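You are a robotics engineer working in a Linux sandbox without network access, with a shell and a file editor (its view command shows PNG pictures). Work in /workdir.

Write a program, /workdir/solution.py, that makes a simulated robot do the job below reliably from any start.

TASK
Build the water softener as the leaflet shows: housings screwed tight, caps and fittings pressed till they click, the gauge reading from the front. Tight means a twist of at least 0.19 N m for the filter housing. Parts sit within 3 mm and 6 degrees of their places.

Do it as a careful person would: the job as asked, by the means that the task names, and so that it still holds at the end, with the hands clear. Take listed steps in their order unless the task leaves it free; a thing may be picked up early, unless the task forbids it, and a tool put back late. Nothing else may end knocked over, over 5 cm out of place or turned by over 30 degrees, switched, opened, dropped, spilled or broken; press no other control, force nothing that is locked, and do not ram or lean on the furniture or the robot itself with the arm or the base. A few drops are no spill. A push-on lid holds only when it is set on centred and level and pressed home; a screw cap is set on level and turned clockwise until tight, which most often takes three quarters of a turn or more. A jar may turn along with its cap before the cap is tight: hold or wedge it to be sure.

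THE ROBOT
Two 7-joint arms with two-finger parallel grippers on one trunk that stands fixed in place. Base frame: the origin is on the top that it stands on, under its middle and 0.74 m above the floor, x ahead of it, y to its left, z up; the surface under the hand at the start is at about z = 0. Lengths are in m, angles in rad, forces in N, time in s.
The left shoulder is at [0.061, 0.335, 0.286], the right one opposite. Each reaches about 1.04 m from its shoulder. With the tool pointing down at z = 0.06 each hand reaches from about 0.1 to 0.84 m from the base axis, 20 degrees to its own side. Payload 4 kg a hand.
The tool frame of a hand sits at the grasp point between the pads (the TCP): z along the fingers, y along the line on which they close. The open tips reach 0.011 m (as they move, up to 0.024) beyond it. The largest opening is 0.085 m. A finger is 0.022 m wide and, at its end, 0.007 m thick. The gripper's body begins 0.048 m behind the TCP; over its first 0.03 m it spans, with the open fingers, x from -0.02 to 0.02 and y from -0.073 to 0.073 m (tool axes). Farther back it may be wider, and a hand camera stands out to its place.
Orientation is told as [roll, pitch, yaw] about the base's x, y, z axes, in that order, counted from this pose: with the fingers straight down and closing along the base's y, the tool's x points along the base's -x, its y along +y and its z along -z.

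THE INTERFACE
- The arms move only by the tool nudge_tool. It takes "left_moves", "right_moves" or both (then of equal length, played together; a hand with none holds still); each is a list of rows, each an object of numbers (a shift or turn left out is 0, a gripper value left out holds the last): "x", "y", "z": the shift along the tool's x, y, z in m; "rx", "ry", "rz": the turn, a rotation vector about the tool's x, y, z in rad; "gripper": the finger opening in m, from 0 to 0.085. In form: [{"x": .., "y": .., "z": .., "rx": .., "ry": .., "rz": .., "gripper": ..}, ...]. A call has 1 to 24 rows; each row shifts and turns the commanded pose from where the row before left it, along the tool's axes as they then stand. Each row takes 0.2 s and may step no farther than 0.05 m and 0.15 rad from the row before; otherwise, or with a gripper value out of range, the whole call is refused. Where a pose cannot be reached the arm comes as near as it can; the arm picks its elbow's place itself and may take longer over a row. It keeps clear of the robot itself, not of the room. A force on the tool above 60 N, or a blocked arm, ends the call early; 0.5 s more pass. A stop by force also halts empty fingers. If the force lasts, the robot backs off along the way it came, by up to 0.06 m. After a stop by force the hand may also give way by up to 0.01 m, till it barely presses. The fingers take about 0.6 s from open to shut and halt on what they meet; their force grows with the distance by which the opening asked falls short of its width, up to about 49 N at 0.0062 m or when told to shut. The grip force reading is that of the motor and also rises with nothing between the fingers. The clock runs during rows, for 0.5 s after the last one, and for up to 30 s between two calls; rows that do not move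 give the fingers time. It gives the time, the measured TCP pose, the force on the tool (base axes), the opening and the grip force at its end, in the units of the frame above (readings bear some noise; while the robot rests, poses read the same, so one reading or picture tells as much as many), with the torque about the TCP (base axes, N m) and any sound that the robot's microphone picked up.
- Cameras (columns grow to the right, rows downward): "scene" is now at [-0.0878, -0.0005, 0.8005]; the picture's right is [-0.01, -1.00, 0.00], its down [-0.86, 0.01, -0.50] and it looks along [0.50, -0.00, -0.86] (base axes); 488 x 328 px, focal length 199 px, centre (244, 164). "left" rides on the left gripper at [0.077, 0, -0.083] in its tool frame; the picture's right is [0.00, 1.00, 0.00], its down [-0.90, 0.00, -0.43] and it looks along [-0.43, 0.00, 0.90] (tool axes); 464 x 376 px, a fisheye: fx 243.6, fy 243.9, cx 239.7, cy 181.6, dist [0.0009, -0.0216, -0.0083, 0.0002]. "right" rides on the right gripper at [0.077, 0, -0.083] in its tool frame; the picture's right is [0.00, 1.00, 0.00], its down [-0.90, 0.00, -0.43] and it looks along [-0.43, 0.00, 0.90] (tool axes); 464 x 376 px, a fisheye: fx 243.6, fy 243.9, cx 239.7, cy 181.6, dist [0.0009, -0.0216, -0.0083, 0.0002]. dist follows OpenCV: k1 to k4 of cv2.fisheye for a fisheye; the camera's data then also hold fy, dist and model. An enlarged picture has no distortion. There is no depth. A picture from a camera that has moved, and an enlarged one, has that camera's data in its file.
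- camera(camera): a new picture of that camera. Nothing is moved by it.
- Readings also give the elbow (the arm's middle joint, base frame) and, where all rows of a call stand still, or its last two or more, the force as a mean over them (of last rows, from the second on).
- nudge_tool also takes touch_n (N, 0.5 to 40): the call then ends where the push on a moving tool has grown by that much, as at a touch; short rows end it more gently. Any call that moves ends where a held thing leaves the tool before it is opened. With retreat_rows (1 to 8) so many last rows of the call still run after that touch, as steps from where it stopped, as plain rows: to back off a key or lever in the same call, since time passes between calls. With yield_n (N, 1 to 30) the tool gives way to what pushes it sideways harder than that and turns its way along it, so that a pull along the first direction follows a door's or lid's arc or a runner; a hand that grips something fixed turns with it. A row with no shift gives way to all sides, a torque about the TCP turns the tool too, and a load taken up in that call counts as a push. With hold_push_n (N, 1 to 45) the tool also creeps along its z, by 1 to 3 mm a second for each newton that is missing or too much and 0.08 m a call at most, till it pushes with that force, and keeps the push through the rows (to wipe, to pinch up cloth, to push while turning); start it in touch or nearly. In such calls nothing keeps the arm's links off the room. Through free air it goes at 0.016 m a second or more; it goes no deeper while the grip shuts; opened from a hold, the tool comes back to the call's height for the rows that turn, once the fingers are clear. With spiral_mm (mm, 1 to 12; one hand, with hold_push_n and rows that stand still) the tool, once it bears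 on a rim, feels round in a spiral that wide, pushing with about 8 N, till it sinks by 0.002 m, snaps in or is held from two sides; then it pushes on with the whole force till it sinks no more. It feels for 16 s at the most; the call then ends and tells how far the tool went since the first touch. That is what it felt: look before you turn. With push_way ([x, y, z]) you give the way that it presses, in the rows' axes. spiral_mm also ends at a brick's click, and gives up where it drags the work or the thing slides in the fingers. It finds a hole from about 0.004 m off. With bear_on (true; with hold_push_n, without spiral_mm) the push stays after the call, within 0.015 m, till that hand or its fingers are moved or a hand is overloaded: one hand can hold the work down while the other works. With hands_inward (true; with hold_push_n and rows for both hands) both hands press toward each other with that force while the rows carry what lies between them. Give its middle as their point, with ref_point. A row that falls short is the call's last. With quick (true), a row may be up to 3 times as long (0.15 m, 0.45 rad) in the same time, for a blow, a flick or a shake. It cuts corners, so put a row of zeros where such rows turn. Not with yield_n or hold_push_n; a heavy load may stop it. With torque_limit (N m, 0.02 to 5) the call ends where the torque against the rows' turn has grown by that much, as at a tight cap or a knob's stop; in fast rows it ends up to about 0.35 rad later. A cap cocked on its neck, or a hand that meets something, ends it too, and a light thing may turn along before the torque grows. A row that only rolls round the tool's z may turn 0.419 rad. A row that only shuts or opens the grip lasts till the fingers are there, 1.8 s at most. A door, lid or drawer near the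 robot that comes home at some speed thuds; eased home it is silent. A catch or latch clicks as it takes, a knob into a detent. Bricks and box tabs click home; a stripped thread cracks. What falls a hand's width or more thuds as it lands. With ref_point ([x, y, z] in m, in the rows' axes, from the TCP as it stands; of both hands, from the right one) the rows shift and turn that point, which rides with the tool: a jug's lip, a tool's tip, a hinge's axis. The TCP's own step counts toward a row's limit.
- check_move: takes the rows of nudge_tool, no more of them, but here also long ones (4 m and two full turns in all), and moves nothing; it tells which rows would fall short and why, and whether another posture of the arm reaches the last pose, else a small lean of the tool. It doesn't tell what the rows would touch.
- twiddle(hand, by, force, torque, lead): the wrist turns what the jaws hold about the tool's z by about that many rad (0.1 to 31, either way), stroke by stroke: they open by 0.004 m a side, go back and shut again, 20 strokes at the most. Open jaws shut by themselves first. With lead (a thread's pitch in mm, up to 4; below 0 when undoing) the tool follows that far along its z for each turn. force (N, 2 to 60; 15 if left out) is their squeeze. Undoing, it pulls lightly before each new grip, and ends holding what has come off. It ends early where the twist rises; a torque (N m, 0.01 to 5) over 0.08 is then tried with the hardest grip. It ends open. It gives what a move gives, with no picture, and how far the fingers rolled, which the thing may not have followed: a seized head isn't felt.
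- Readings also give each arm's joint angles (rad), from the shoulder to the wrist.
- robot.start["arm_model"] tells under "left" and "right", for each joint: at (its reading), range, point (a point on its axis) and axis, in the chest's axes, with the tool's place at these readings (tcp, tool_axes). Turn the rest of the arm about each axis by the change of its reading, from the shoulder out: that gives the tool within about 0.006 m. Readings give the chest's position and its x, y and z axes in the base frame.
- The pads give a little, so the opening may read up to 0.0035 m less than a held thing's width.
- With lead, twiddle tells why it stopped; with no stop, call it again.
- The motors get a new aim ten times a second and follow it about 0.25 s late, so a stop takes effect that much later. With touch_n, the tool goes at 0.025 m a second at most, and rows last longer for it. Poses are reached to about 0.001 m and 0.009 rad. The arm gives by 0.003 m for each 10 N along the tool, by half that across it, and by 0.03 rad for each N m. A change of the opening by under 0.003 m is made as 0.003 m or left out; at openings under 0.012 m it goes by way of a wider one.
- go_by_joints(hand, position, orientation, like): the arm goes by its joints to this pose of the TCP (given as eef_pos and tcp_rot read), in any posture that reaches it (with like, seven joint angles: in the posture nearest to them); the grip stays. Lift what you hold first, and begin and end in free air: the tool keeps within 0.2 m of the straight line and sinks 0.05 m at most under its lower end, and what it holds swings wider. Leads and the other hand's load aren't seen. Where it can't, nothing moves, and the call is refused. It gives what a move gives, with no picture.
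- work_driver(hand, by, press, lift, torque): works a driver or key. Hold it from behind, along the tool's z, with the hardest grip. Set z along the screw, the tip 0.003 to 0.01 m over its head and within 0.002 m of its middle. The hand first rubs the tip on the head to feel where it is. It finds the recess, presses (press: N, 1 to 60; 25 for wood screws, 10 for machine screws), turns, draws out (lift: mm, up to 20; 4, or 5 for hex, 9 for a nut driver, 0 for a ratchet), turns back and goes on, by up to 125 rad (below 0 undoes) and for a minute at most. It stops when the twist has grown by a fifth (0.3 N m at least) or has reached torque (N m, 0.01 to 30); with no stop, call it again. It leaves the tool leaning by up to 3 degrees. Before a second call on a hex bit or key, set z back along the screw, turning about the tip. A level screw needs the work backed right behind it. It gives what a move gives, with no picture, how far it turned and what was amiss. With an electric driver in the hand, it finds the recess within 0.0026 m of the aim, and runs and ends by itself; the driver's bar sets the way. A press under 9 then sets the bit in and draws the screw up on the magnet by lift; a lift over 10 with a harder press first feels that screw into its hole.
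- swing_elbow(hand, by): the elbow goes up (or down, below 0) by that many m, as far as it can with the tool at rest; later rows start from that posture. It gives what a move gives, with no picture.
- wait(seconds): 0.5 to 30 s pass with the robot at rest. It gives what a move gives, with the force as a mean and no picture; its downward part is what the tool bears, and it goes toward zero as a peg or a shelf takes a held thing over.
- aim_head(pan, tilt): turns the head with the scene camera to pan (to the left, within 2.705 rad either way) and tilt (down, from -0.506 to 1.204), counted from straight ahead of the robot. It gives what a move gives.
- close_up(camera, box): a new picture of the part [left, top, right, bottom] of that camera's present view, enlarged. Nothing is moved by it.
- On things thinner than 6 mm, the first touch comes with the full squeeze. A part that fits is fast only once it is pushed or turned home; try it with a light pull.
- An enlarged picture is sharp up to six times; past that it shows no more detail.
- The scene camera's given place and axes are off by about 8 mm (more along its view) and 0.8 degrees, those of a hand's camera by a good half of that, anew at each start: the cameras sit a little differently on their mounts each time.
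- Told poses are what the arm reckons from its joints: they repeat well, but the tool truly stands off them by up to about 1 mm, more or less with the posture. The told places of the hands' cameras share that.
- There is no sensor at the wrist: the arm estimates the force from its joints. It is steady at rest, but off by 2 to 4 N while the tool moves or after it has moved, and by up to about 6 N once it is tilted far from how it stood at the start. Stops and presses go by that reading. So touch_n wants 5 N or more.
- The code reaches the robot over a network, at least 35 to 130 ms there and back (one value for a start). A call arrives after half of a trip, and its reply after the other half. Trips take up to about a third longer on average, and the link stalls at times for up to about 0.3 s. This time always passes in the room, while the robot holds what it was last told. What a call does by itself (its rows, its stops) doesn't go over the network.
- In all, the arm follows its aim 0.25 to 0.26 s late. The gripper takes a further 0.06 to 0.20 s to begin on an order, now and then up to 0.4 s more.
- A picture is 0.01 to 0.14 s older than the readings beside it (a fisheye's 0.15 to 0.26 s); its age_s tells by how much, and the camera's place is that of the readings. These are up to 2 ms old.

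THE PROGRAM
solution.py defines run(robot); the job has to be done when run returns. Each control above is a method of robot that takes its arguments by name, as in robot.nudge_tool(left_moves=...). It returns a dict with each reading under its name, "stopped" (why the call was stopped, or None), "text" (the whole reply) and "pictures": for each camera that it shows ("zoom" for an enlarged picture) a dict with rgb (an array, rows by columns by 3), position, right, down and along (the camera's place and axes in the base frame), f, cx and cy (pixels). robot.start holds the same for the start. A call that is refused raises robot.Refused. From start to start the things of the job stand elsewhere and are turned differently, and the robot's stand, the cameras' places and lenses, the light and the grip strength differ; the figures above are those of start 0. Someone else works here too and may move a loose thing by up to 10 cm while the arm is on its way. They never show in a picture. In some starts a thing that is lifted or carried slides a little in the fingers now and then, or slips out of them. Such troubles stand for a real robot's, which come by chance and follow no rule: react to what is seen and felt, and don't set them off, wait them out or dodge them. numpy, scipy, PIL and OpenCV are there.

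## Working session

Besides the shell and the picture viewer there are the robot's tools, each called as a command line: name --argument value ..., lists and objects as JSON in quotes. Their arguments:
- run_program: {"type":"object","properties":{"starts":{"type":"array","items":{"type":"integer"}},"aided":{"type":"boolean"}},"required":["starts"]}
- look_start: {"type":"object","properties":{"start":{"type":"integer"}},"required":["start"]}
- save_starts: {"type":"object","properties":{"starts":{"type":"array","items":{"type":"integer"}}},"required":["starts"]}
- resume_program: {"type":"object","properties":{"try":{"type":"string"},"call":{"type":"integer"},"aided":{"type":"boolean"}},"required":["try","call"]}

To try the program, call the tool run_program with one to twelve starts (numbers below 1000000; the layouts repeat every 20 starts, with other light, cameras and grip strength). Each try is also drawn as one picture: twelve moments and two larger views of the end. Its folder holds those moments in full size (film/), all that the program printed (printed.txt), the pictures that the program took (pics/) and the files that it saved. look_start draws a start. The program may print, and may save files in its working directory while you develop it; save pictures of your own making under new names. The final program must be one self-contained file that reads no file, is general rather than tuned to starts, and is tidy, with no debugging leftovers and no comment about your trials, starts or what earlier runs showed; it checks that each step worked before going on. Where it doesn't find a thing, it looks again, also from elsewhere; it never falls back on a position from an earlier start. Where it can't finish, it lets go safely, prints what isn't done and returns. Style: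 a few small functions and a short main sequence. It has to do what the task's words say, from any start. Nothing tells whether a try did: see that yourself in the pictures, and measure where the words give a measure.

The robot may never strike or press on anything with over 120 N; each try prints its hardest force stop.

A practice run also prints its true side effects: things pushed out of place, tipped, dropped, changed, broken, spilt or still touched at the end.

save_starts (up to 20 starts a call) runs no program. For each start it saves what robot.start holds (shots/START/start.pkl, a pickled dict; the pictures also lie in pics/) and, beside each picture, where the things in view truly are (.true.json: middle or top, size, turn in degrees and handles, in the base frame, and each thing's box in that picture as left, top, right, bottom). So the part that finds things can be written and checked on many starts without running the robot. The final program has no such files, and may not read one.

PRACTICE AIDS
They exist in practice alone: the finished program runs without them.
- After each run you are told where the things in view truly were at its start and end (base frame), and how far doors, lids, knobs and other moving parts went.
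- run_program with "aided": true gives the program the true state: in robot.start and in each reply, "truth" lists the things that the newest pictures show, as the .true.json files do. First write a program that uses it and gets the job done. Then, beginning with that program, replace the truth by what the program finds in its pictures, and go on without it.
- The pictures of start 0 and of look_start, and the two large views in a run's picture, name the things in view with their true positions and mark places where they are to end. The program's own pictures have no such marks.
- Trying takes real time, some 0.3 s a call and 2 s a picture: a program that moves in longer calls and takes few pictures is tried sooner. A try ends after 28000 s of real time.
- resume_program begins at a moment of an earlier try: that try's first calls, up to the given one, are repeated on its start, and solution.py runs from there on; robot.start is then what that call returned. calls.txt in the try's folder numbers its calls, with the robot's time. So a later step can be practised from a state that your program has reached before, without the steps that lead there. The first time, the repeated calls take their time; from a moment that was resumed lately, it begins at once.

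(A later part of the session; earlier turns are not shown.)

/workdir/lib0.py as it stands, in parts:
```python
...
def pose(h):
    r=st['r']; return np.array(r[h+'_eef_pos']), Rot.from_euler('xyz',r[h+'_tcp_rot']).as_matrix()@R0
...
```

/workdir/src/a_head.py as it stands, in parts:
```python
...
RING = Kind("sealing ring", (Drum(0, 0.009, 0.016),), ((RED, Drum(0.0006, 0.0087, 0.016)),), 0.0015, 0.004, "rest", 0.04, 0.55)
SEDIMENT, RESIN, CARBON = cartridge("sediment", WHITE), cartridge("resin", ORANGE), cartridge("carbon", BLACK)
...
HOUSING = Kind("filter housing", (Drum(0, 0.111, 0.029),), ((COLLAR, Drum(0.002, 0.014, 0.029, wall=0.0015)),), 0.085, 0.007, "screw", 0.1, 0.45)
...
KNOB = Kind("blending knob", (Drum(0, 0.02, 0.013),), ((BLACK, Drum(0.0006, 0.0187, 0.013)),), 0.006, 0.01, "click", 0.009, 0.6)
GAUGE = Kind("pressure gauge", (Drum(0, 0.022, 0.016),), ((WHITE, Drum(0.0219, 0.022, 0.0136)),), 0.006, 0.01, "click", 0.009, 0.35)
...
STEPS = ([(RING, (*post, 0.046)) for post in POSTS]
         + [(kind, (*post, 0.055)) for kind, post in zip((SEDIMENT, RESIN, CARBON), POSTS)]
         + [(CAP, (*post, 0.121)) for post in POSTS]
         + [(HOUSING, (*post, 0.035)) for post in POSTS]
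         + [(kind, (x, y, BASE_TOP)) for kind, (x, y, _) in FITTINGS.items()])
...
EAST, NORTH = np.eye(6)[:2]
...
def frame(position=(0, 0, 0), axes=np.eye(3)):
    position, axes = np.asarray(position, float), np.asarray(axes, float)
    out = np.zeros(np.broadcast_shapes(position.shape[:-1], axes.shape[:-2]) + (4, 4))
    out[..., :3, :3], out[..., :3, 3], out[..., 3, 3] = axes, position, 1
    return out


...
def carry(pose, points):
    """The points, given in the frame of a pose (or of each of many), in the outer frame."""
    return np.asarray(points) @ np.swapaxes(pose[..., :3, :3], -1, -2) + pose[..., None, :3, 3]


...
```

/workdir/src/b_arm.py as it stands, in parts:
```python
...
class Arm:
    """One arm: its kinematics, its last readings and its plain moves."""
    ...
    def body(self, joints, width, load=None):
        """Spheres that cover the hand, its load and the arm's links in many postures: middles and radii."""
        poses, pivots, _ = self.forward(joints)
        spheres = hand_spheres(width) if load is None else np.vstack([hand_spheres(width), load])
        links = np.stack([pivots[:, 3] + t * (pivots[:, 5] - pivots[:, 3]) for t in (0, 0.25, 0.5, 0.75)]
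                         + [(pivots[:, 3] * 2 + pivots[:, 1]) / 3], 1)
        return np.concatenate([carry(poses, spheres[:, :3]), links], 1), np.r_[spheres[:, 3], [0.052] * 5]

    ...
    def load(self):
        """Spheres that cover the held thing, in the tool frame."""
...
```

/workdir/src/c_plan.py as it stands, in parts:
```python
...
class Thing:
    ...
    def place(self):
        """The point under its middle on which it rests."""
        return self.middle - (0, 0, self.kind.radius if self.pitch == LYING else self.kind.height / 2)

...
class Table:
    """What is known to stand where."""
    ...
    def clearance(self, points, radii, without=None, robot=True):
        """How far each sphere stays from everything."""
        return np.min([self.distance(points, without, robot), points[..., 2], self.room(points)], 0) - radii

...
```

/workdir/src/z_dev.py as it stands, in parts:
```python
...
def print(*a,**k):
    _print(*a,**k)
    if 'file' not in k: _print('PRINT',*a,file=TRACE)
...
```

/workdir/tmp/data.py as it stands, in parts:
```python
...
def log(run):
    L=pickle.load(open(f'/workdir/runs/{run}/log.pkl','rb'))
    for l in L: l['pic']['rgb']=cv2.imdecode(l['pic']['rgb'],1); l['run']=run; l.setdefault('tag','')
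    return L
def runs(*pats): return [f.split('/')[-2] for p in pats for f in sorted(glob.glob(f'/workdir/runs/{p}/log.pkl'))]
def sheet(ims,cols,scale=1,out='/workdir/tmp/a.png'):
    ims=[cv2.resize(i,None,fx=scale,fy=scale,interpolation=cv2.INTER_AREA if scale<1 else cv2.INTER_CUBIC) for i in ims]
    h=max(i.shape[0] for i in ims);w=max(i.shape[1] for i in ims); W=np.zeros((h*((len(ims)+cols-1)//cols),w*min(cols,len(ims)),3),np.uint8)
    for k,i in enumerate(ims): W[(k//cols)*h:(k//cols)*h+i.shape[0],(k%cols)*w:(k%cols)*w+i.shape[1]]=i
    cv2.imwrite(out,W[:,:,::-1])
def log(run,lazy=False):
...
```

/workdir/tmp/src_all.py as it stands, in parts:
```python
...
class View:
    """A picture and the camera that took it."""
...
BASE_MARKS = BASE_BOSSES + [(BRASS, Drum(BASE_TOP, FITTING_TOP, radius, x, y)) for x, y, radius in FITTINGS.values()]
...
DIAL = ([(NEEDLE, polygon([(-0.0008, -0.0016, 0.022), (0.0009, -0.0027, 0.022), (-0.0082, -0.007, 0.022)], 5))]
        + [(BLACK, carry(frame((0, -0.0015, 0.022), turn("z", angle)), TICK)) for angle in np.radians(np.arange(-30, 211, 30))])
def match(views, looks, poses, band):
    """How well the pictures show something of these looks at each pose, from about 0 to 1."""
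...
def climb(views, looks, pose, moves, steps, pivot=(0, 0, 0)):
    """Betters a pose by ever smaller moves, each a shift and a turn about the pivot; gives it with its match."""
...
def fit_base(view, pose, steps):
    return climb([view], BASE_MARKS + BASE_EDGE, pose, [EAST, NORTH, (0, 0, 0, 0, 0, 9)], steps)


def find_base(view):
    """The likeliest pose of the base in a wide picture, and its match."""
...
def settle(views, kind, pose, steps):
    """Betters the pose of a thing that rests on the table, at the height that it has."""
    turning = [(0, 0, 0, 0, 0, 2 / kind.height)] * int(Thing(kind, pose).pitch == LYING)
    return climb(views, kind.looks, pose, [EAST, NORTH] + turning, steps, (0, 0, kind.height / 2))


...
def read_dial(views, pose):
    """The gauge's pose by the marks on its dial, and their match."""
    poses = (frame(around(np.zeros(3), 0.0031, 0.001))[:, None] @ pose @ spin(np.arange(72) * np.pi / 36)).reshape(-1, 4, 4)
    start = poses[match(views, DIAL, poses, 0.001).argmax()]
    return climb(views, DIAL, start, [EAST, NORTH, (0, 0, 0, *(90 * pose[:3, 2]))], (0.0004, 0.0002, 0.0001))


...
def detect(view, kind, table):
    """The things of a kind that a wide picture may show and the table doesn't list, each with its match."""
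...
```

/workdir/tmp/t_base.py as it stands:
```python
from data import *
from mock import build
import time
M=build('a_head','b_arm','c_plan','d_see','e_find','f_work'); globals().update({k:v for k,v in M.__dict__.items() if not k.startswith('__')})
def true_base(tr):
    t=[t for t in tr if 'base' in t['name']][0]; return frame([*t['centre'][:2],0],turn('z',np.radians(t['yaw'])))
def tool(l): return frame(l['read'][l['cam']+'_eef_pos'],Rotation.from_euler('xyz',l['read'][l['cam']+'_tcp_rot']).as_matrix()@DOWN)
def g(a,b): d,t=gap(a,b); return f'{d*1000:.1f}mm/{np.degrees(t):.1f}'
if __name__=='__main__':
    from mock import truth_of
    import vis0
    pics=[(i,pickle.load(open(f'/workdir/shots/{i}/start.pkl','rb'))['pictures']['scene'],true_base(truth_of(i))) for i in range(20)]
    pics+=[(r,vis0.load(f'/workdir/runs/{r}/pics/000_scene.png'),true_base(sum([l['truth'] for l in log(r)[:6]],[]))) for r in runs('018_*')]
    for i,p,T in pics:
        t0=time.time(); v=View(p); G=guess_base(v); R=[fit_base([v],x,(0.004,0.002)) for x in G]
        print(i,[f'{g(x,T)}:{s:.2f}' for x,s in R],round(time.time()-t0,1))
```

View /workdir/tmp/a.png

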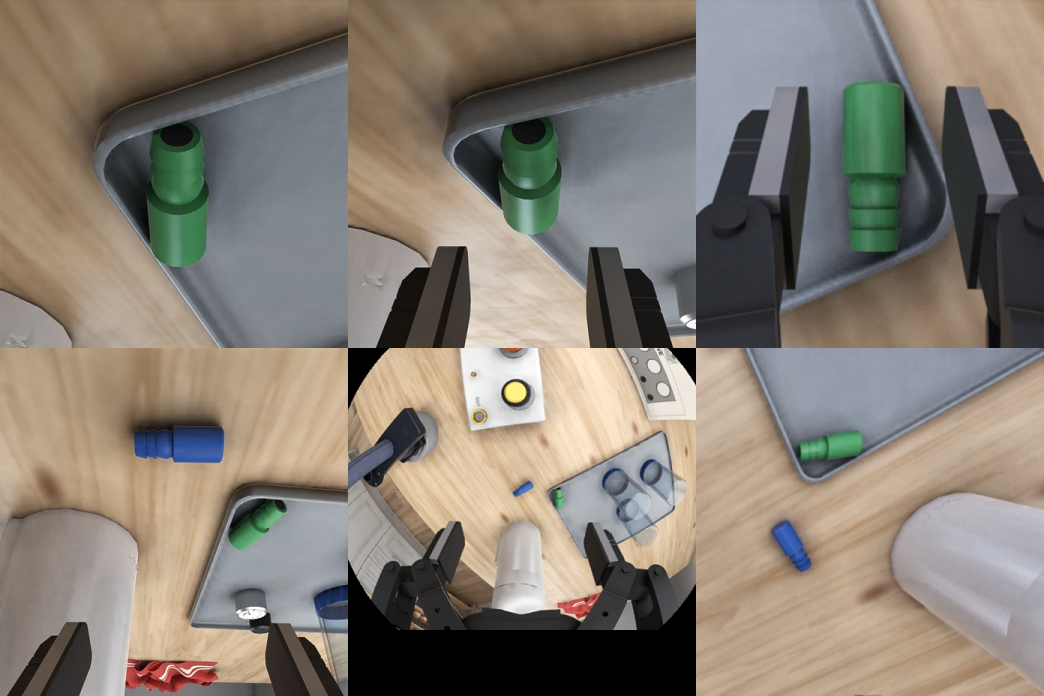

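```bash
cd /workdir/tmp && cat > dbg3.py <<'E'
from t_base import *
import types,vis0
for s in (0,2,5,7):
    L=log(f'022_start{s}'); st=pickle.load(open(f'/workdir/shots/{s}/start.pkl','rb'))
    r=types.SimpleNamespace(start=st); arms=[Arm(r,'left'),Arm(r,'right')]
    tb=Table(); tb.base=find_base(View(st['pictures']['scene']))[0]
    tiles=[l['pic'] for l in L[:6]]
    tb.glimpses=[h.place for t,k in product(tiles,(RING,HOUSING)) for h,c in detect(View(t),k,tb) if c>0.65 and h.pitch==0]
    print(s,'glimpses',np.array(tb.glimpses)[:,:2].round(2).tolist())
    for a in arms:
        p,rad=a.body(a.joints[None],a.width); c=tb.clearance(p,rad,robot=False)[0]; print(a.side,a.pose[:3,3],c.min(),c.argmin(),len(c),p[0,c.argmin()])
E
python dbg3.py
```

```text
0 glimpses [[0.07, 0.09], [0.69, -0.31], [0.78, -0.27], [0.07, 0.09], [0.13, 0.03], [0.18, -0.02], [0.69, -0.32], [0.78, -0.27]]
left [0.45 0.09 0.27] 0.02897118691072289 42 47 [0.23 0.3  0.67]
right [ 0.42 -0.35  0.31] -0.11469505506275343 42 47 [ 0.18 -0.56  0.62]
2 glimpses [[0.07, 0.09], [0.18, -0.01], [0.13, 0.04], [0.78, -0.26], [0.69, -0.31], [0.07, 0.09], [0.18, -0.01], [0.13, 0.04]]
left [0.46 0.03 0.36] 0.04866596903979272 42 47 [0.24 0.26 0.66]
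right [ 0.38 -0.26  0.33] -0.06393025061856336 42 47 [ 0.18 -0.5   0.65]
5 glimpses [[0.06, 0.09], [0.68, -0.27], [0.6, -0.32], [0.06, 0.09], [0.16, -0.02], [0.11, 0.03], [0.68, -0.27], [0.6, -0.32]]
left [0.45 0.08 0.28] 0.0034830278476280993 14 47 [0.45 0.13 0.35]
right [ 0.35 -0.3   0.35] -0.09001433200845885 42 47 [ 0.14 -0.53  0.65]
7 glimpses [[0.55, 0.38], [0.66, 0.49], [0.6, 0.43], [0.55, 0.38], [0.6, 0.43], [0.29, -0.16], [0.18, -0.17], [0.22, -0.09], [0.29, -0.16], [0.18, -0.17], [0.22, -0.09]]
left [0.4  0.37 0.32] -0.09722564813228099 42 47 [0.16 0.57 0.61]
right [0.38 0.02 0.31] 0.12404389129112323 46 47 [ 0.14 -0.25  0.54]
```

```bash
cd /workdir/tmp && cat > t_aim.py <<'E'
from t_base import *
import re
BR=BASE_MARKS[3:]
MV=[EAST,NORTH,(0,0,0,0,0,9)]
def each(v,p):
    out=[]
    for look in BR:
        q,c=climb([v],[look],p,[EAST,NORTH],(0.002,0.001,0.0005,0.00025,0.00012)); m=[(look[1].x,look[1].y,0)]
        out.append((c,carry(q,m)[0]-carry(p,m)[0]))
    return out
for r in ('022_start1','022_start3','022_start4','022_start6'):
    L=log(r,True); B=[l for l in L if 'base' in l][:17]
    pl=[l['plan'] for l in L if 'plan' in l]; ref=pl[0]['base']
    print(r,re.findall(r'calibrate.*',open(f'/workdir/runs/{r}/trace.txt').read()))
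    for l in B:
        p,vp=l['base']; v=View(load(l)); v.pose=vp
        seat=[x['plan']['seat'] for x in L[:l['i']+1] if 'plan' in x][-1]
        at=lambda q:((carry(q,[seat])-carry(ref,[seat]))[0,:2]*1000).round(1)
        a,ca=fit_base(v,p,(0.004,0.002,0.001))
        b,cb=climb([v],BR,a,MV,(0.002,0.001,0.0005,0.00025))
        print(l['i'],l['cam'][0],np.round(seat,2),'all',at(a),'brass',at(b),round(cb,2),'|',' '.join(f'{c:.2f}:{(d[:2]*1000).round(1)}' for c,d in each(v,ref if seat[2]>0.04 else b)))
E
python t_aim.py 2>&1 | sed -e 's/  */ /g' -e 's/\[ /[/g' -e 's/ \]/]/g'
```

```text
022_start1 ['calibrate_arm<survey right ', 'calibrate_arm<survey right ', 'calibrate_arm<survey right ', 'calibrate_arm<survey right ', 'calibrate 28 0.19 [0.3442 0.15] -90.0 | true [0.345, 0.15] -90.0', 'calibrate_arm<survey left ', 'calibrate_arm<survey left ', 'calibrate_arm<survey left ', 'calibrate_arm<survey left ', 'calibrate 26 0.25 [0.3445 0.15] -89.9 | true [0.345, 0.15] -90.0']
34 l [-0.09 0.03 0.05] all [0. 0.] brass [-0. 0.2] 0.49 | 0.32:[-0.6 1.1] 0.54:[-1.4 -0.8] 0.59:[0.4 0.5] 0.63:[0.5 0.1]
41 l [0. 0.03 0.05] all [0.5 0.6] brass [0.2 0.1] 0.59 | 0.63:[0.3 0.6] 0.45:[0. 0.1] 0.70:[0.1 0.6] 0.63:[0.5 0.]
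48 l [0.09 0.03 0.05] all [0.5 0.1] brass [0.2 0.4] 0.67 | 0.60:[0. 1.2] 0.71:[0.1 0.4] 0.62:[0.3 0.1] 0.55:[0.2 -0.5]
55 l [-0.09 0.03 0.06] all [0.4 0.] brass [0.1 0.] 0.45 | 0.72:[0.1 0.1] 0.00:[0. 0.] 0.37:[0. -0.1] 0.68:[0.3 0.2]
62 l [0. 0.03 0.06] all [0.7 0.3] brass [0.5 -0.3] 0.64 | 0.64:[0.5 -0.4] 0.70:[0.6 -0.1] 0.13:[0.9 0.] 0.68:[0.5 0.1]
69 l [0.09 0.03 0.06] all [0.5 -0.1] brass [0.2 -0.1] 0.62 | 0.59:[0. 0.5] 0.60:[0.3 -0.1] 0.60:[0.1 0.] 0.57:[0.1 -0.6]
76 l [-0.09 0.03 0.12] all [0.5 -0.3] brass [0.4 -0.1] 0.45 | 0.73:[0.5 0.1] 0.00:[0. 0.] 0.34:[0.3 -0.1] 0.67:[0.5 0.2]
83 l [0. 0.03 0.12] all [0.2 0.4] brass [0.2 -0.1] 0.57 | 0.61:[0.4 -0.1] 0.41:[0. -0.3] 0.59:[0.2 -0.1] 0.66:[0.4 -0.4]
90 l [0.09 0.03 0.12] all [-0. -0.] brass [0.5 -0.] 0.63 | 0.57:[0.4 0.6] 0.63:[0.5 0.1] 0.59:[0.5 0.] 0.58:[0.5 -0.6]
022_start3 ['calibrate_arm<survey right ', 'calibrate_arm<survey right ', 'calibrate_arm<survey right ', 'calibrate_arm<survey right ', 'calibrate 28 0.33 [0.4439 0.1582] 47.6 | true [0.444, 0.158] 48.0', 'calibrate_arm<survey left ', 'calibrate_arm<survey left ', 'calibrate_arm<survey left ', 'calibrate_arm<survey left ', 'calibrate 26 0.19 [0.4447 0.1582] 47.6 | true [0.444, 0.158] 48.0']
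114 l [-0.09 0.03 0.05] all [0. 0.] brass [0.3 0.] 0.85 | 0.84:[0. -0.4] 0.85:[3.6 3.1] 0.81:[0.6 0.3] 0.85:[0.4 0.]
121 l [0. 0.03 0.05] all [0.6 -0.1] brass [0.1 -0.1] 0.76 | 0.57:[0. -0.3] 0.85:[1.4 0.6] 0.82:[0.1 -0.1] 0.85:[0. -0.4]
128 l [0.09 0.03 0.05] all [0.1 -0.1] brass [0.1 -0.1] 0.45 | 0.00:[0. 0.] 0.90:[0.2 -0.1] 0.82:[-0.1 -0.4] 0.00:[0. 0.]
135 l [-0.09 0.03 0.06] all [-0.9 -1.9] brass [0.6 0.1] 0.6 | 0.86:[0.5 0.] 0.31:[6.1 5.3] 0.03:[0.6 5.4] 0.83:[0.6 0.1]
142 l [0. 0.03 0.06] all [-0.7 0.1] brass [-0.6 -0.1] 0.44 | 0.86:[0.2 0.] -0.00:[-14.2 8.9] 0.02:[-8.1 -6.6] 0.83:[0.3 -0.1]
149 l [0.09 0.03 0.06] all [-0.3 0.4] brass [0.7 0.5] 0.81 | 0.84:[0.8 1.4] 0.66:[0.5 0.1] 0.81:[0.3 0.1] 0.83:[0.4 0.4]
156 l [-0.09 0.03 0.12] all [-0.3 -0.6] brass [0.7 -0.1] 0.54 | 0.85:[0.5 -0.3] 0.32:[3.7 1.8] 0.77:[1.1 0.4] 0.00:[-2.8 -6.9]
162 l [-0.09 0.03 0.12] all [0.2 -0.4] brass [0.9 0.1] 0.53 | 0.86:[0.5 -0.1] 0.27:[4.2 1.4] 0.77:[1.3 0.3] 0.01:[-10.5 -3.4]
222 l [-0.09 0.03 0.12] all [-1.3 1.6] brass [1.3 -2.2] 0.67 | 0.30:[2.6 -2.3] 0.84:[0.5 -0.3] 0.80:[0.4 -0.1] 0.83:[0.5 -0.5]
293 l [-0.09 0.03 0.12] all [-0.2 -0.4] brass [0.7 -0.3] 0.53 | 0.85:[0.5 -0.4] 0.31:[3.4 1.3] 0.77:[1.4 0.5] 0.00:[-12.6 -5.]
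354 l [-0.09 0.03 0.12] all [-0.6 1.4] brass [1.2 -1.2] 0.67 | 0.28:[2.9 -1.8] 0.85:[0.6 0.1] 0.81:[0.4 0.3] 0.82:[0.5 0.]
414 l [-0.09 0.03 0.12] all [-0.7 1.7] brass [0.5 -0.7] 0.62 | 0.20:[-0.9 -2.1] 0.85:[0.7 0.] 0.80:[0.4 0.3] 0.83:[0.5 -0.4]
472 l [-0.09 0.03 0.12] all [-1. 1.3] brass [0.9 -1.2] 0.61 | 0.14:[2.5 -3.1] 0.85:[0.8 0.] 0.80:[0.5 0.1] 0.83:[0.4 -0.4]
533 l [-0.09 0.03 0.12] all [-0.4 -0.5] brass [0.8 -0.3] 0.54 | 0.86:[0.6 -0.1] 0.32:[2.9 1.6] 0.75:[1.1 0.5] 0.01:[-2.9 -7.2]
597 l [-0.09 0.03 0.12] all [0. 1.4] brass [1.7 -2.2] 0.67 | 0.29:[2.1 -2.5] 0.85:[1. 0.] 0.80:[0.8 0.] 0.83:[0.9 -0.4]
656 l [-0.09 0.03 0.12] all [-0.8 1.5] brass [0.2 -0.3] 0.62 | 0.18:[-0.5 -1.8] 0.85:[0.9 0.3] 0.80:[0.4 0.1] 0.83:[0.6 -0.4]
022_start4 ['calibrate_arm<survey left ', 'calibrate_arm<survey left ', 'calibrate_arm<survey left ', 'calibrate_arm<survey left ', 'calibrate 27 0.20 [0.353 -0.1426] 139.1 | true [0.352, -0.143] 139.0', 'calibrate_arm<survey right ', 'calibrate_arm<survey right ', 'calibrate_arm<survey right ', 'calibrate_arm<survey right ', 'calibrate 25 0.26 [0.3528 -0.142] 139.2 | true [0.352, -0.143] 139.0']
34 r [-0.09 0.03 0.05] all [0. 1.] brass [0.2 0.1] 0.84 | 0.78:[0.1 0.4] 0.84:[0. -0.3] 0.77:[0.5 -0.4] 0.84:[0. 0.4]
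41 r [0. 0.03 0.05] all [-0.3 -0.4] brass [0. 0.] 0.59 | 0.78:[-0.1 0.1] 0.01:[0.6 0.4] 0.79:[0.1 -0.1] 0.77:[0.1 -0.1]
48 r [0.09 0.03 0.05] all [-0.1 0.9] brass [-0.1 0.4] 0.86 | 0.81:[-0.2 0.5] 0.87:[-0.1 0.5] 0.75:[0.1 0.4] 0.82:[-0.1 0.6]
55 r [-0.09 0.03 0.06] all [0.9 -0.4] brass [0.1 0.4] 0.84 | 0.81:[0. 0.4] 0.83:[-0.6 1.] 0.73:[0.3 0.1] 0.78:[0.1 0.1]
62 r [0. 0.03 0.06] all [0.6 0.4] brass [-0.1 0.4] 0.85 | 0.82:[0. 0.5] 0.85:[-0.1 0.4] 0.79:[0. 0.5] 0.74:[-0.1 0.5]
69 l [0.09 0.03 0.06] all [1. 0.8] brass [1.4 0.6] 0.68 | 0.57:[1. 1.5] 0.82:[1.4 0.9] 0.71:[1.3 0.4] 0.38:[0.9 -0.3]
76 l [-0.09 0.03 0.12] all [-0.3 -2.1] brass [1.1 0.1] 0.68 | 0.43:[3.5 1.3] 0.81:[0.1 -0.1] 0.71:[0.2 -0.3] 0.79:[0.2 0.]
83 l [0. 0.03 0.12] all [-1.4 -2.] brass [0. -0.1] 0.53 | 0.42:[0.1 0.1] 0.66:[0.1 -0.3] 0.77:[0.1 -0.4] 0.12:[0.5 -2.6]
90 l [0.09 0.03 0.12] all [-1.6 -0.6] brass [-1.4 -0.5] 0.4 | 0.00:[0. 0.] 0.86:[-1.1 -0.5] 0.44:[-1.4 -1.] 0.00:[0. 0.]
97 r [-0.09 0.03 0.04] all [0.4 0.9] brass [-0.1 1.] 0.54 | 0.74:[0. 0.] 0.06:[1.9 -13.1] 0.63:[0.4 -0.4] 0.73:[-0.1 0.]
104 r [0. 0.03 0.04] all [-0.6 1.3] brass [-1.2 1.2] 0.4 | 0.64:[0. -0.1] 0.03:[0. 1.5] 0.00:[0. 0.] 0.72:[0.1 -0.1]
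111 r [0.09 0.03 0.04] all [-1.2 4.3] brass [-0.8 5.3] 0.51 | 0.00:[0. 0.] 0.80:[0.1 -0.3] 0.66:[-0.1 0.4] 0.62:[-0.4 0.3]
126 r [-0.12 -0.04 0.03] all [-2.1 -2.6] brass [-5.2 -4.1] 0.8 | 0.70:[-0.2 0.] 0.82:[-0.4 0.1] 0.77:[0.1 -0.1] 0.80:[0.2 -0.1]
141 r [0.12 -0.04 0.03] all [4.3 8.3] brass [3.1 5.2] 0.66 | 0.46:[0.5 -0.8] 0.72:[-0.1 -0.1] 0.81:[0.1 0.3] 0.55:[-0.4 0.8]
148 r [0.04 -0.04 0.03] all [1.4 3.3] brass [0.4 2.5] 0.66 | 0.45:[0.2 -0.6] 0.63:[0. 0.] 0.82:[0.1 0.1] 0.81:[0. 0.3]
155 r [-0.04 -0.04 0.03] all [-0.3 0.9] brass [-2.5 -0.7] 0.51 | 0.61:[0. -0.4] 0.61:[-0.2 0.1] 0.00:[-2. -4.] 0.43:[0.1 0.]
022_start6 ['calibrate_arm<survey right ', 'calibrate_arm<survey right ', 'calibrate_arm<survey right ', 'calibrate_arm<survey right ', 'calibrate 28 0.20 [0.2284 0.0369] -113.5 | true [0.228, 0.036] -114.0', 'calibrate_arm<survey left ', 'calibrate_arm<survey left ', 'calibrate_arm<survey left ', 'calibrate_arm<survey left ', 'calibrate 28 0.20 [0.2285 0.0359] -113.6 | true [0.228, 0.036] -114.0']
34 l [-0.09 0.03 0.05] all [1. -1.] brass [0.1 1.1] 0.5 | 0.78:[-0.6 1.4] 0.01:[-6.1 6.8] 0.62:[0.9 0.3] 0.65:[0.6 -0.5]
41 l [0. 0.03 0.05] all [1. -0.6] brass [0.2 0.6] 0.58 | 0.31:[-0.3 4.] 0.74:[0.2 0.5] 0.63:[0.8 -0.3] 0.60:[0.5 0.]
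48 l [0.09 0.03 0.05] all [-0.5 -1.3] brass [-0.9 -1.7] 0.51 | 0.11:[0.8 -1.1] 0.71:[-0.8 -0.8] 0.63:[0.4 -1.] 0.67:[0.5 -2.1]
55 l [-0.09 0.03 0.06] all [0. -0.5] brass [-0.6 -0.6] 0.49 | 0.76:[-0.3 -0.2] 0.66:[-2.1 -2.1] 0.00:[0. 0.] 0.00:[0. 0.]
62 l [0. 0.03 0.06] all [1.3 -1.1] brass [-0.3 -0.8] 0.33 | 0.51:[0.5 -0.6] 0.01:[0.7 5.1] 0.00:[-2. -2.] 0.67:[0.3 -0.5]
68 l [0. 0.03 0.06] all [0.9 -1.2] brass [1. -0.5] 0.32 | 0.52:[0.3 -0.6] 0.00:[6. -6.] 0.04:[-3.9 1.5] 0.68:[0. -0.6]
75 l [0.09 0.03 0.06] all [-0.8 -1.5] brass [-0.2 -0.1] 0.53 | 0.67:[0.6 2.1] 0.73:[-0.3 -0.4] 0.33:[-1. -0.4] 0.00:[0. 0.]
82 l [-0.09 0.03 0.12] all [-0.6 0.3] brass [-0.5 -0.5] 0.49 | 0.37:[-0.6 -0.7] 0.66:[-1.4 -0.3] 0.30:[-0.6 2.8] 0.62:[0.3 0.]
89 l [0. 0.03 0.12] all [-0.5 -0.6] brass [0. -1.1] 0.4 | 0.31:[8.6 5.] 0.67:[-1. -0.3] 0.35:[3.6 1.] 0.63:[0.1 -0.8]
96 l [0.09 0.03 0.12] all [-0.6 -0.6] brass [0.1 -0.4] 0.41 | 0.70:[-0.9 -0.7] 0.22:[-0.3 -0.9] 0.56:[0. -0.8] 0.29:[4.8 4.3]
106 r [-0.09 0.03 0.04] all [-0.4 0.3] brass [-0. -0.3] 0.79 | 0.81:[0.3 0.1] 0.80:[0. 0.] 0.71:[0. -0.3] 0.51:[0. 0.]
113 r [0. 0.03 0.04] all [2. 0.7] brass [1.1 1.1] 0.46 | 0.14:[-0.1 2.4] 0.80:[-0.1 -0.1] 0.72:[0. -0.4] 0.01:[0.1 2.]
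120 r [0.09 0.03 0.04] all [0.9 -0.] brass [1.3 1.4] 0.38 | 0.07:[1.1 2.3] 0.81:[-0.1 -0.1] 0.14:[1.4 -1.3] 0.06:[0.1 -3.6]
135 l [-0.12 -0.04 0.03] all [1. 0.1] brass [1.5 -0.4] 0.65 | 0.56:[0. 0.1] 0.70:[0. -1.] 0.64:[0.1 0.4] 0.69:[-0.1 -0.1]
```

```bash
cd /workdir/tmp && cat > t_floor.py <<'E'
from t_base import *
KINDS={k.name:k for k,_ in STEPS}
from collections import defaultdict
R=defaultdict(list)
for r in runs('021_*','022_start[1346]'):
    L=log(r,True); n=0
    for l in L:
        if 'examine' not in l or len(l['examine'][2])<2: continue
        name,pose,vps,reach=l['examine']; kind=KINDS[name]
        vs=[View(load(L[l['i']-1])),View(load(l))]
        for v,p in zip(vs,vps): v.pose=p
        th=Thing(kind,pose); ts=[t for t in l['truth'] if t['name']==name]
        if not ts: continue
        t=min(ts,key=lambda t:np.linalg.norm(th.middle-t['centre']))
        if np.linalg.norm(th.middle-t['centre'])>0.015: continue
        true=t['centre'][2]-(kind.radius if t['tilt']>45 else kind.height/2)
        ray=vs[0].eye-th.middle; sc=[]
        for fl in (0,0.004):
            start=frame(ray/ray[2]*(fl-th.place[2]))@pose
            sc.append((read_dial(vs,start) if kind is GAUGE else settle(vs,kind,start,(0.001,0.0005,0.00025,0.00012)))[1])
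        d=(sc[1]-sc[0])*(1 if true>0.002 else -1)
        R[name].append(f"{'T' if true>0.002 else 'b'}{d*100:.0f}")
        L[l['i']-1]['pic'].pop('rgb'); l['pic'].pop('rgb')
for k,v in R.items(): print(k,' '.join(v))
E
python t_floor.py
```

```text
sealing ring T18 T8 T12 T10 T15 T14 T26 T30 b-12 b-11 T8 T36 T40 T27 T18 T9 T8 T20 T19 T18 T12 T9 T7 T9 T21 T9
sediment cartridge T24 T19 T6 T20 T23 T20 T23 T24 T25 T21 T22 T19 T26 T11
resin cartridge T12 T13 T14 T9 T16 T6 T-10 T-6
carbon cartridge T12 T8 T8 T9 T18 T22 T2
cartridge cap T5 T8 T4 T7 T6 T7 T6 T21 T20 T20 T21 T23 T21 T22 T20 T21 T22 T4 T3 T6 T5 T6 T6 T6 T8 T9 T7 T6 T5 T5 T5 T8 T17 T4 T6 T8
filter housing T3 T0 T1 T2 T1 T1 T2 T2 T2 T1 T1 T1 T1 T2
inlet nipple b14 T13 b18 T14 T19 T17 T16 T14 T15 T20 T21 T19 T19 T17 T9 b21 T17 T4
outlet nipple b5 T16 T10 b16 T9 T9 T3 T9 T2 T9 T3
blending knob T9 T12
pressure gauge T-5
```

```bash
cd /workdir/tmp && cat > t_slide.py <<'E'
from t_base import *
KINDS={k.name:k for k,_ in STEPS}
from collections import defaultdict
R=defaultdict(list); ims=[]
for r in runs('022_start[1346]'):
    L=log(r,True); n=0
    for l in L[:330]:
        if 'hold' not in l or 'aim_load' not in l['who']: continue
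        name,hold,tool_,vp=l['hold']; kind=KINDS[name]
        v=View(load(l)); v.pose=vp
        d=np.arange(-0.006,0.036,0.001); P=frame(np.outer(-d,(0,0,1)))@tool_@hold
        sc=match([v],DIAL if kind is GAUGE else kind.looks,P,0.0012)
        R[name].append(f"{sc[6]:.2f}/{sc.max():.2f}@{d[sc.argmax()]*1000:.0f}")
        if r[-1] in '46' and len(R[name])%3==0 or kind in (KNOB,GAUGE) or (kind is RESIN and r[-1]=='6'): ims.append(l['pic']['rgb'])
        l['pic'].pop('rgb')
for k,v in R.items(): print(k,' '.join(v))
sheet(ims[:18],6,0.42)
E
python t_slide.py
```

```text
sealing ring 0.87/0.87@0 0.60/0.60@0 0.27/0.63@-3 0.82/0.84@1 0.84/0.84@0 0.71/0.74@1 0.85/0.87@1 0.63/0.81@-2 0.89/0.89@0 0.86/0.86@0 0.90/0.90@0 0.89/0.89@0
sediment cartridge 0.49/0.49@0 0.13/0.22@12 0.43/0.53@-3 0.15/0.38@-6
resin cartridge 0.78/0.83@1 0.77/0.77@0 0.72/0.80@1 0.34/0.87@27 0.80/0.83@-1
carbon cartridge 0.64/0.66@1 0.78/0.78@0 0.81/0.81@0 0.95/0.95@0
cartridge cap 0.62/0.62@0 0.60/0.60@0 0.62/0.62@0 0.81/0.82@1 0.74/0.81@1 0.56/0.59@1 0.56/0.59@1 0.68/0.68@0 0.62/0.65@-1 0.79/0.79@0 0.88/0.92@1 0.90/0.90@0 0.91/0.91@0
filter housing 0.84/0.85@-2 0.73/0.73@0 0.58/0.71@4 0.42/0.56@-3 0.74/0.74@-1 0.66/0.67@-1
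inlet nipple 0.73/0.73@0 0.33/0.40@-2 0.54/0.54@-1 0.72/0.72@0 0.34/0.54@-4 0.39/0.39@0
outlet nipple 0.36/0.38@-2 0.65/0.67@1
blending knob 0.83/0.87@1
pressure gauge 0.15/0.53@1
```

View /workdir/tmp/a.png

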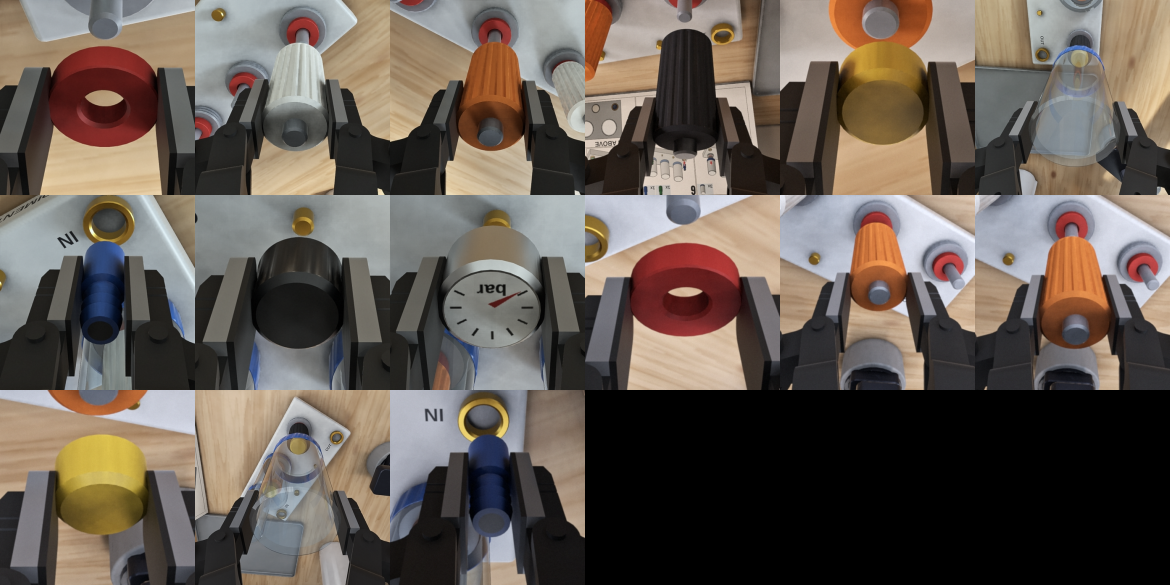

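```bash
cd /workdir && for s in 1 4 6; do echo "--- $s"; grep -E "== plan.*final|push|seat " runs/022_start$s/trace.txt | grep -v -E "picture|hold_push_n': 2\}|look<" | sed -E -e "s/^[0-9]+ [0-9.]+ //" -e "s/\[[-0-9., ]*\] \[[-0-9., ]*\] F/F/" -e "s/'stops so far[^}]*//" -e 's/ w [0-9. ]*/ /' -e 's/cost.*lean/lean/' -e 's/\] \[.*\| true.*/]/' -e "s/the (left|right) tool went since the first touch/went/" -e 's/it sank and bears again, or is held from two sides/sank/' | cut -c1-170 | awk '/== plan/{printf "\n%s %s %s %s", $3,$4,$7,$8; next} /seat/{printf " |%s%s%s",$4,$5,$6; next} {printf " || %s",$0}' | sed -e 's/  */ /g' -e "s/'hold_push_n': //g" -e "s/'spiral_mm': 4/sp/g"; done
```

```text
--- 1

sealing ring lean 0.3 |[0.60.1
sealing ring lean 0.0 |[0.70.8
sealing ring lean 0.0 |[-0.50.7-0.
sediment cartridge lean 0.0 |[-0.4-0.2-0.
resin cartridge lean 0.0 |[0.4-0.2
carbon cartridge lean 0.0 |[0.1-0.1
cartridge cap lean 0.0 |[-0.9-0.30. || L push<press_home {45} F [-6.9, 3.6, 45.3] {'heard': 'snap'}
cartridge cap lean 0.0 |[0.50. || L push<insert {12, sp} F [-0.8, -1.4, 7.4] {'went': '[0.0002, 0.0003, -0.0041]'} || L push<press_home {45} F [-7.5, 3.0, 43.7] {'heard': 'snap'}
cartridge cap lean 0.0 |[-0.3-0.10. || L push<insert {12, sp} F [-0.9, 2.8, 8.7] {'went': '[0.0001, -0.0006, -0.0003]'} || L push<press_home {45} F [-5.7, 10.2, 43.6] {'heard': 'snap'}
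filter housing lean 0.0--- 4

sealing ring lean 0.0 |[1.8-0.3 || R push<insert {12, sp} F [-0.1, -0.4, 0.8] STOP stopped in row 10 (right hand): sank {'went': '[-0.0009, -0.0018, -0.0389]'}
sealing ring lean 0.0 |[2.21.90. || R push<insert {12, sp} F [0.9, -0.9, -0.6] STOP stopped in row 10 (right hand): the force on the tool passed its limit at 60 N (the readings ar
sealing ring lean 0.15 |[1.5-2.3 || R push<insert {12, sp} F [0.2, -0.1, 1.5] STOP stopped in row 10 (right hand): sank {'went': '[-0.0004, -0.0002, -0.0378]', }
sediment cartridge lean 0.0 |[-0.30.20.
resin cartridge lean 0.0 |[0.3-0.7
carbon cartridge lean 0.45 |[1.1-1.4
cartridge cap lean 0.0 |[-0.30.9-0. || L push<press_home {45} F [-6.8, 11.0, 44.8] {'heard': 'snap', }
cartridge cap lean 0.0 |[0.8-1.3 || L push<insert {12, sp} F [0.3, 2.7, 6.5] {'went': '[0.0028, 0.0008, 0.0001]', }
cartridge cap lean 0.45 |[0.-0.5 || L push<insert {12, sp} F [-2.5, 2.9, 7.2] {'went': '[0.0022, -0.0001, 0.0]', }
filter housing lean 0.0 |[-3.3-0.80. || R push<insert {12, sp} F [1.3, 0.6, 1.0] STOP stopped in row 10 (right hand): sank {'went': '[0.0019, -0.0037, -0.0035]', }
filter housing lean 0.0 |[-2.5-1.9-0. || R push<insert {12, sp} F [1.1, 1.5, 1.5] STOP stopped in row 10 (right hand): sank {'went': '[-0.0012, -0.005, -0.0033]', }
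filter housing lean 0.0 |[-2.6-1.10.
inlet nipple lean 0.0 |[0.20.3 || R push<press_home {45} F [-11.8, -5.5, 44.5] {'heard': 'snap', }
outlet nipple lean 0.0 |[0.0.0.] || R push<press_home {45} F [-5.4, -9.4, 45.2] {'heard': 'snap', }
blending knob lean 0.0 |[0.4-0.1 || R push<insert {12, sp} F [1.3, 0.1, 2.5] STOP stopped in row 10 (right hand): sank {'went': '[-0.0007, -0.0005, -0.0073]', 'heard': 'snap', }
pressure gauge lean 0.0 |[0.40.20. || R push<insert {12, sp} F [0.8, 0.4, 3.5] STOP stopped in row 10 (right hand): sank {'went': '[-0.004, -0.0035, -0.0059]', } || R push<press_home {45} F [-4.4, -6.2, 44.2] {} || R push<feel_top<press_home {45} F [-9.7, -5.7, 44.4] {'heard': 'snap', }--- 6

sealing ring lean 0.45 |[0.51.1
sealing ring lean 0.6 |[-0.2-0.40.1]
sealing ring lean 0.3 |[0.40.5
sediment cartridge lean 0.0 |[0.4-0.2
resin cartridge lean 0.0 |[-0.40.1-0. || L push<insert {12, sp} F [2.7, -5.2, 7.4] {'went': '[-0.003, 0.0028, -0.0002]'}
resin cartridge lean 0.0 |[0.10.4
carbon cartridge lean 0.0 |[0.20.60.
cartridge cap lean 0.3 |[0.1-0.4 || L push<press_home {45} F [-2.4, 5.4, 44.1] {'heard': 'snap'}
cartridge cap lean 0.3 |[-0.20.30.1] || L push<press_home {45} F [-0.7, 8.0, 44.6] {'heard': 'snap'}
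cartridge cap lean 0.3 |[0.20.1 || L push<insert {12, sp} F [2.1, 2.0, 7.7] {'went': '[-0.0002, 0.0001, -0.0002]'} || L push<press_home {45} F [0.6, 6.8, 44.4] {'heard': 'snap'}
filter housing lean 0.0 |[-0.0.8-0.
filter housing lean 0.0 |[-0.9-0.7-0.
filter housing lean 0.0 |[-0.2-0.20.
inlet nipple lean 0.0 |[-0.6-1.-0. || L push<press_home {45} F [1.3, 3.2, 43.5] || L push<feel_top<press_home {45} F [-1.2, 4.9, 45.7] {'heard': 'snap'}
```

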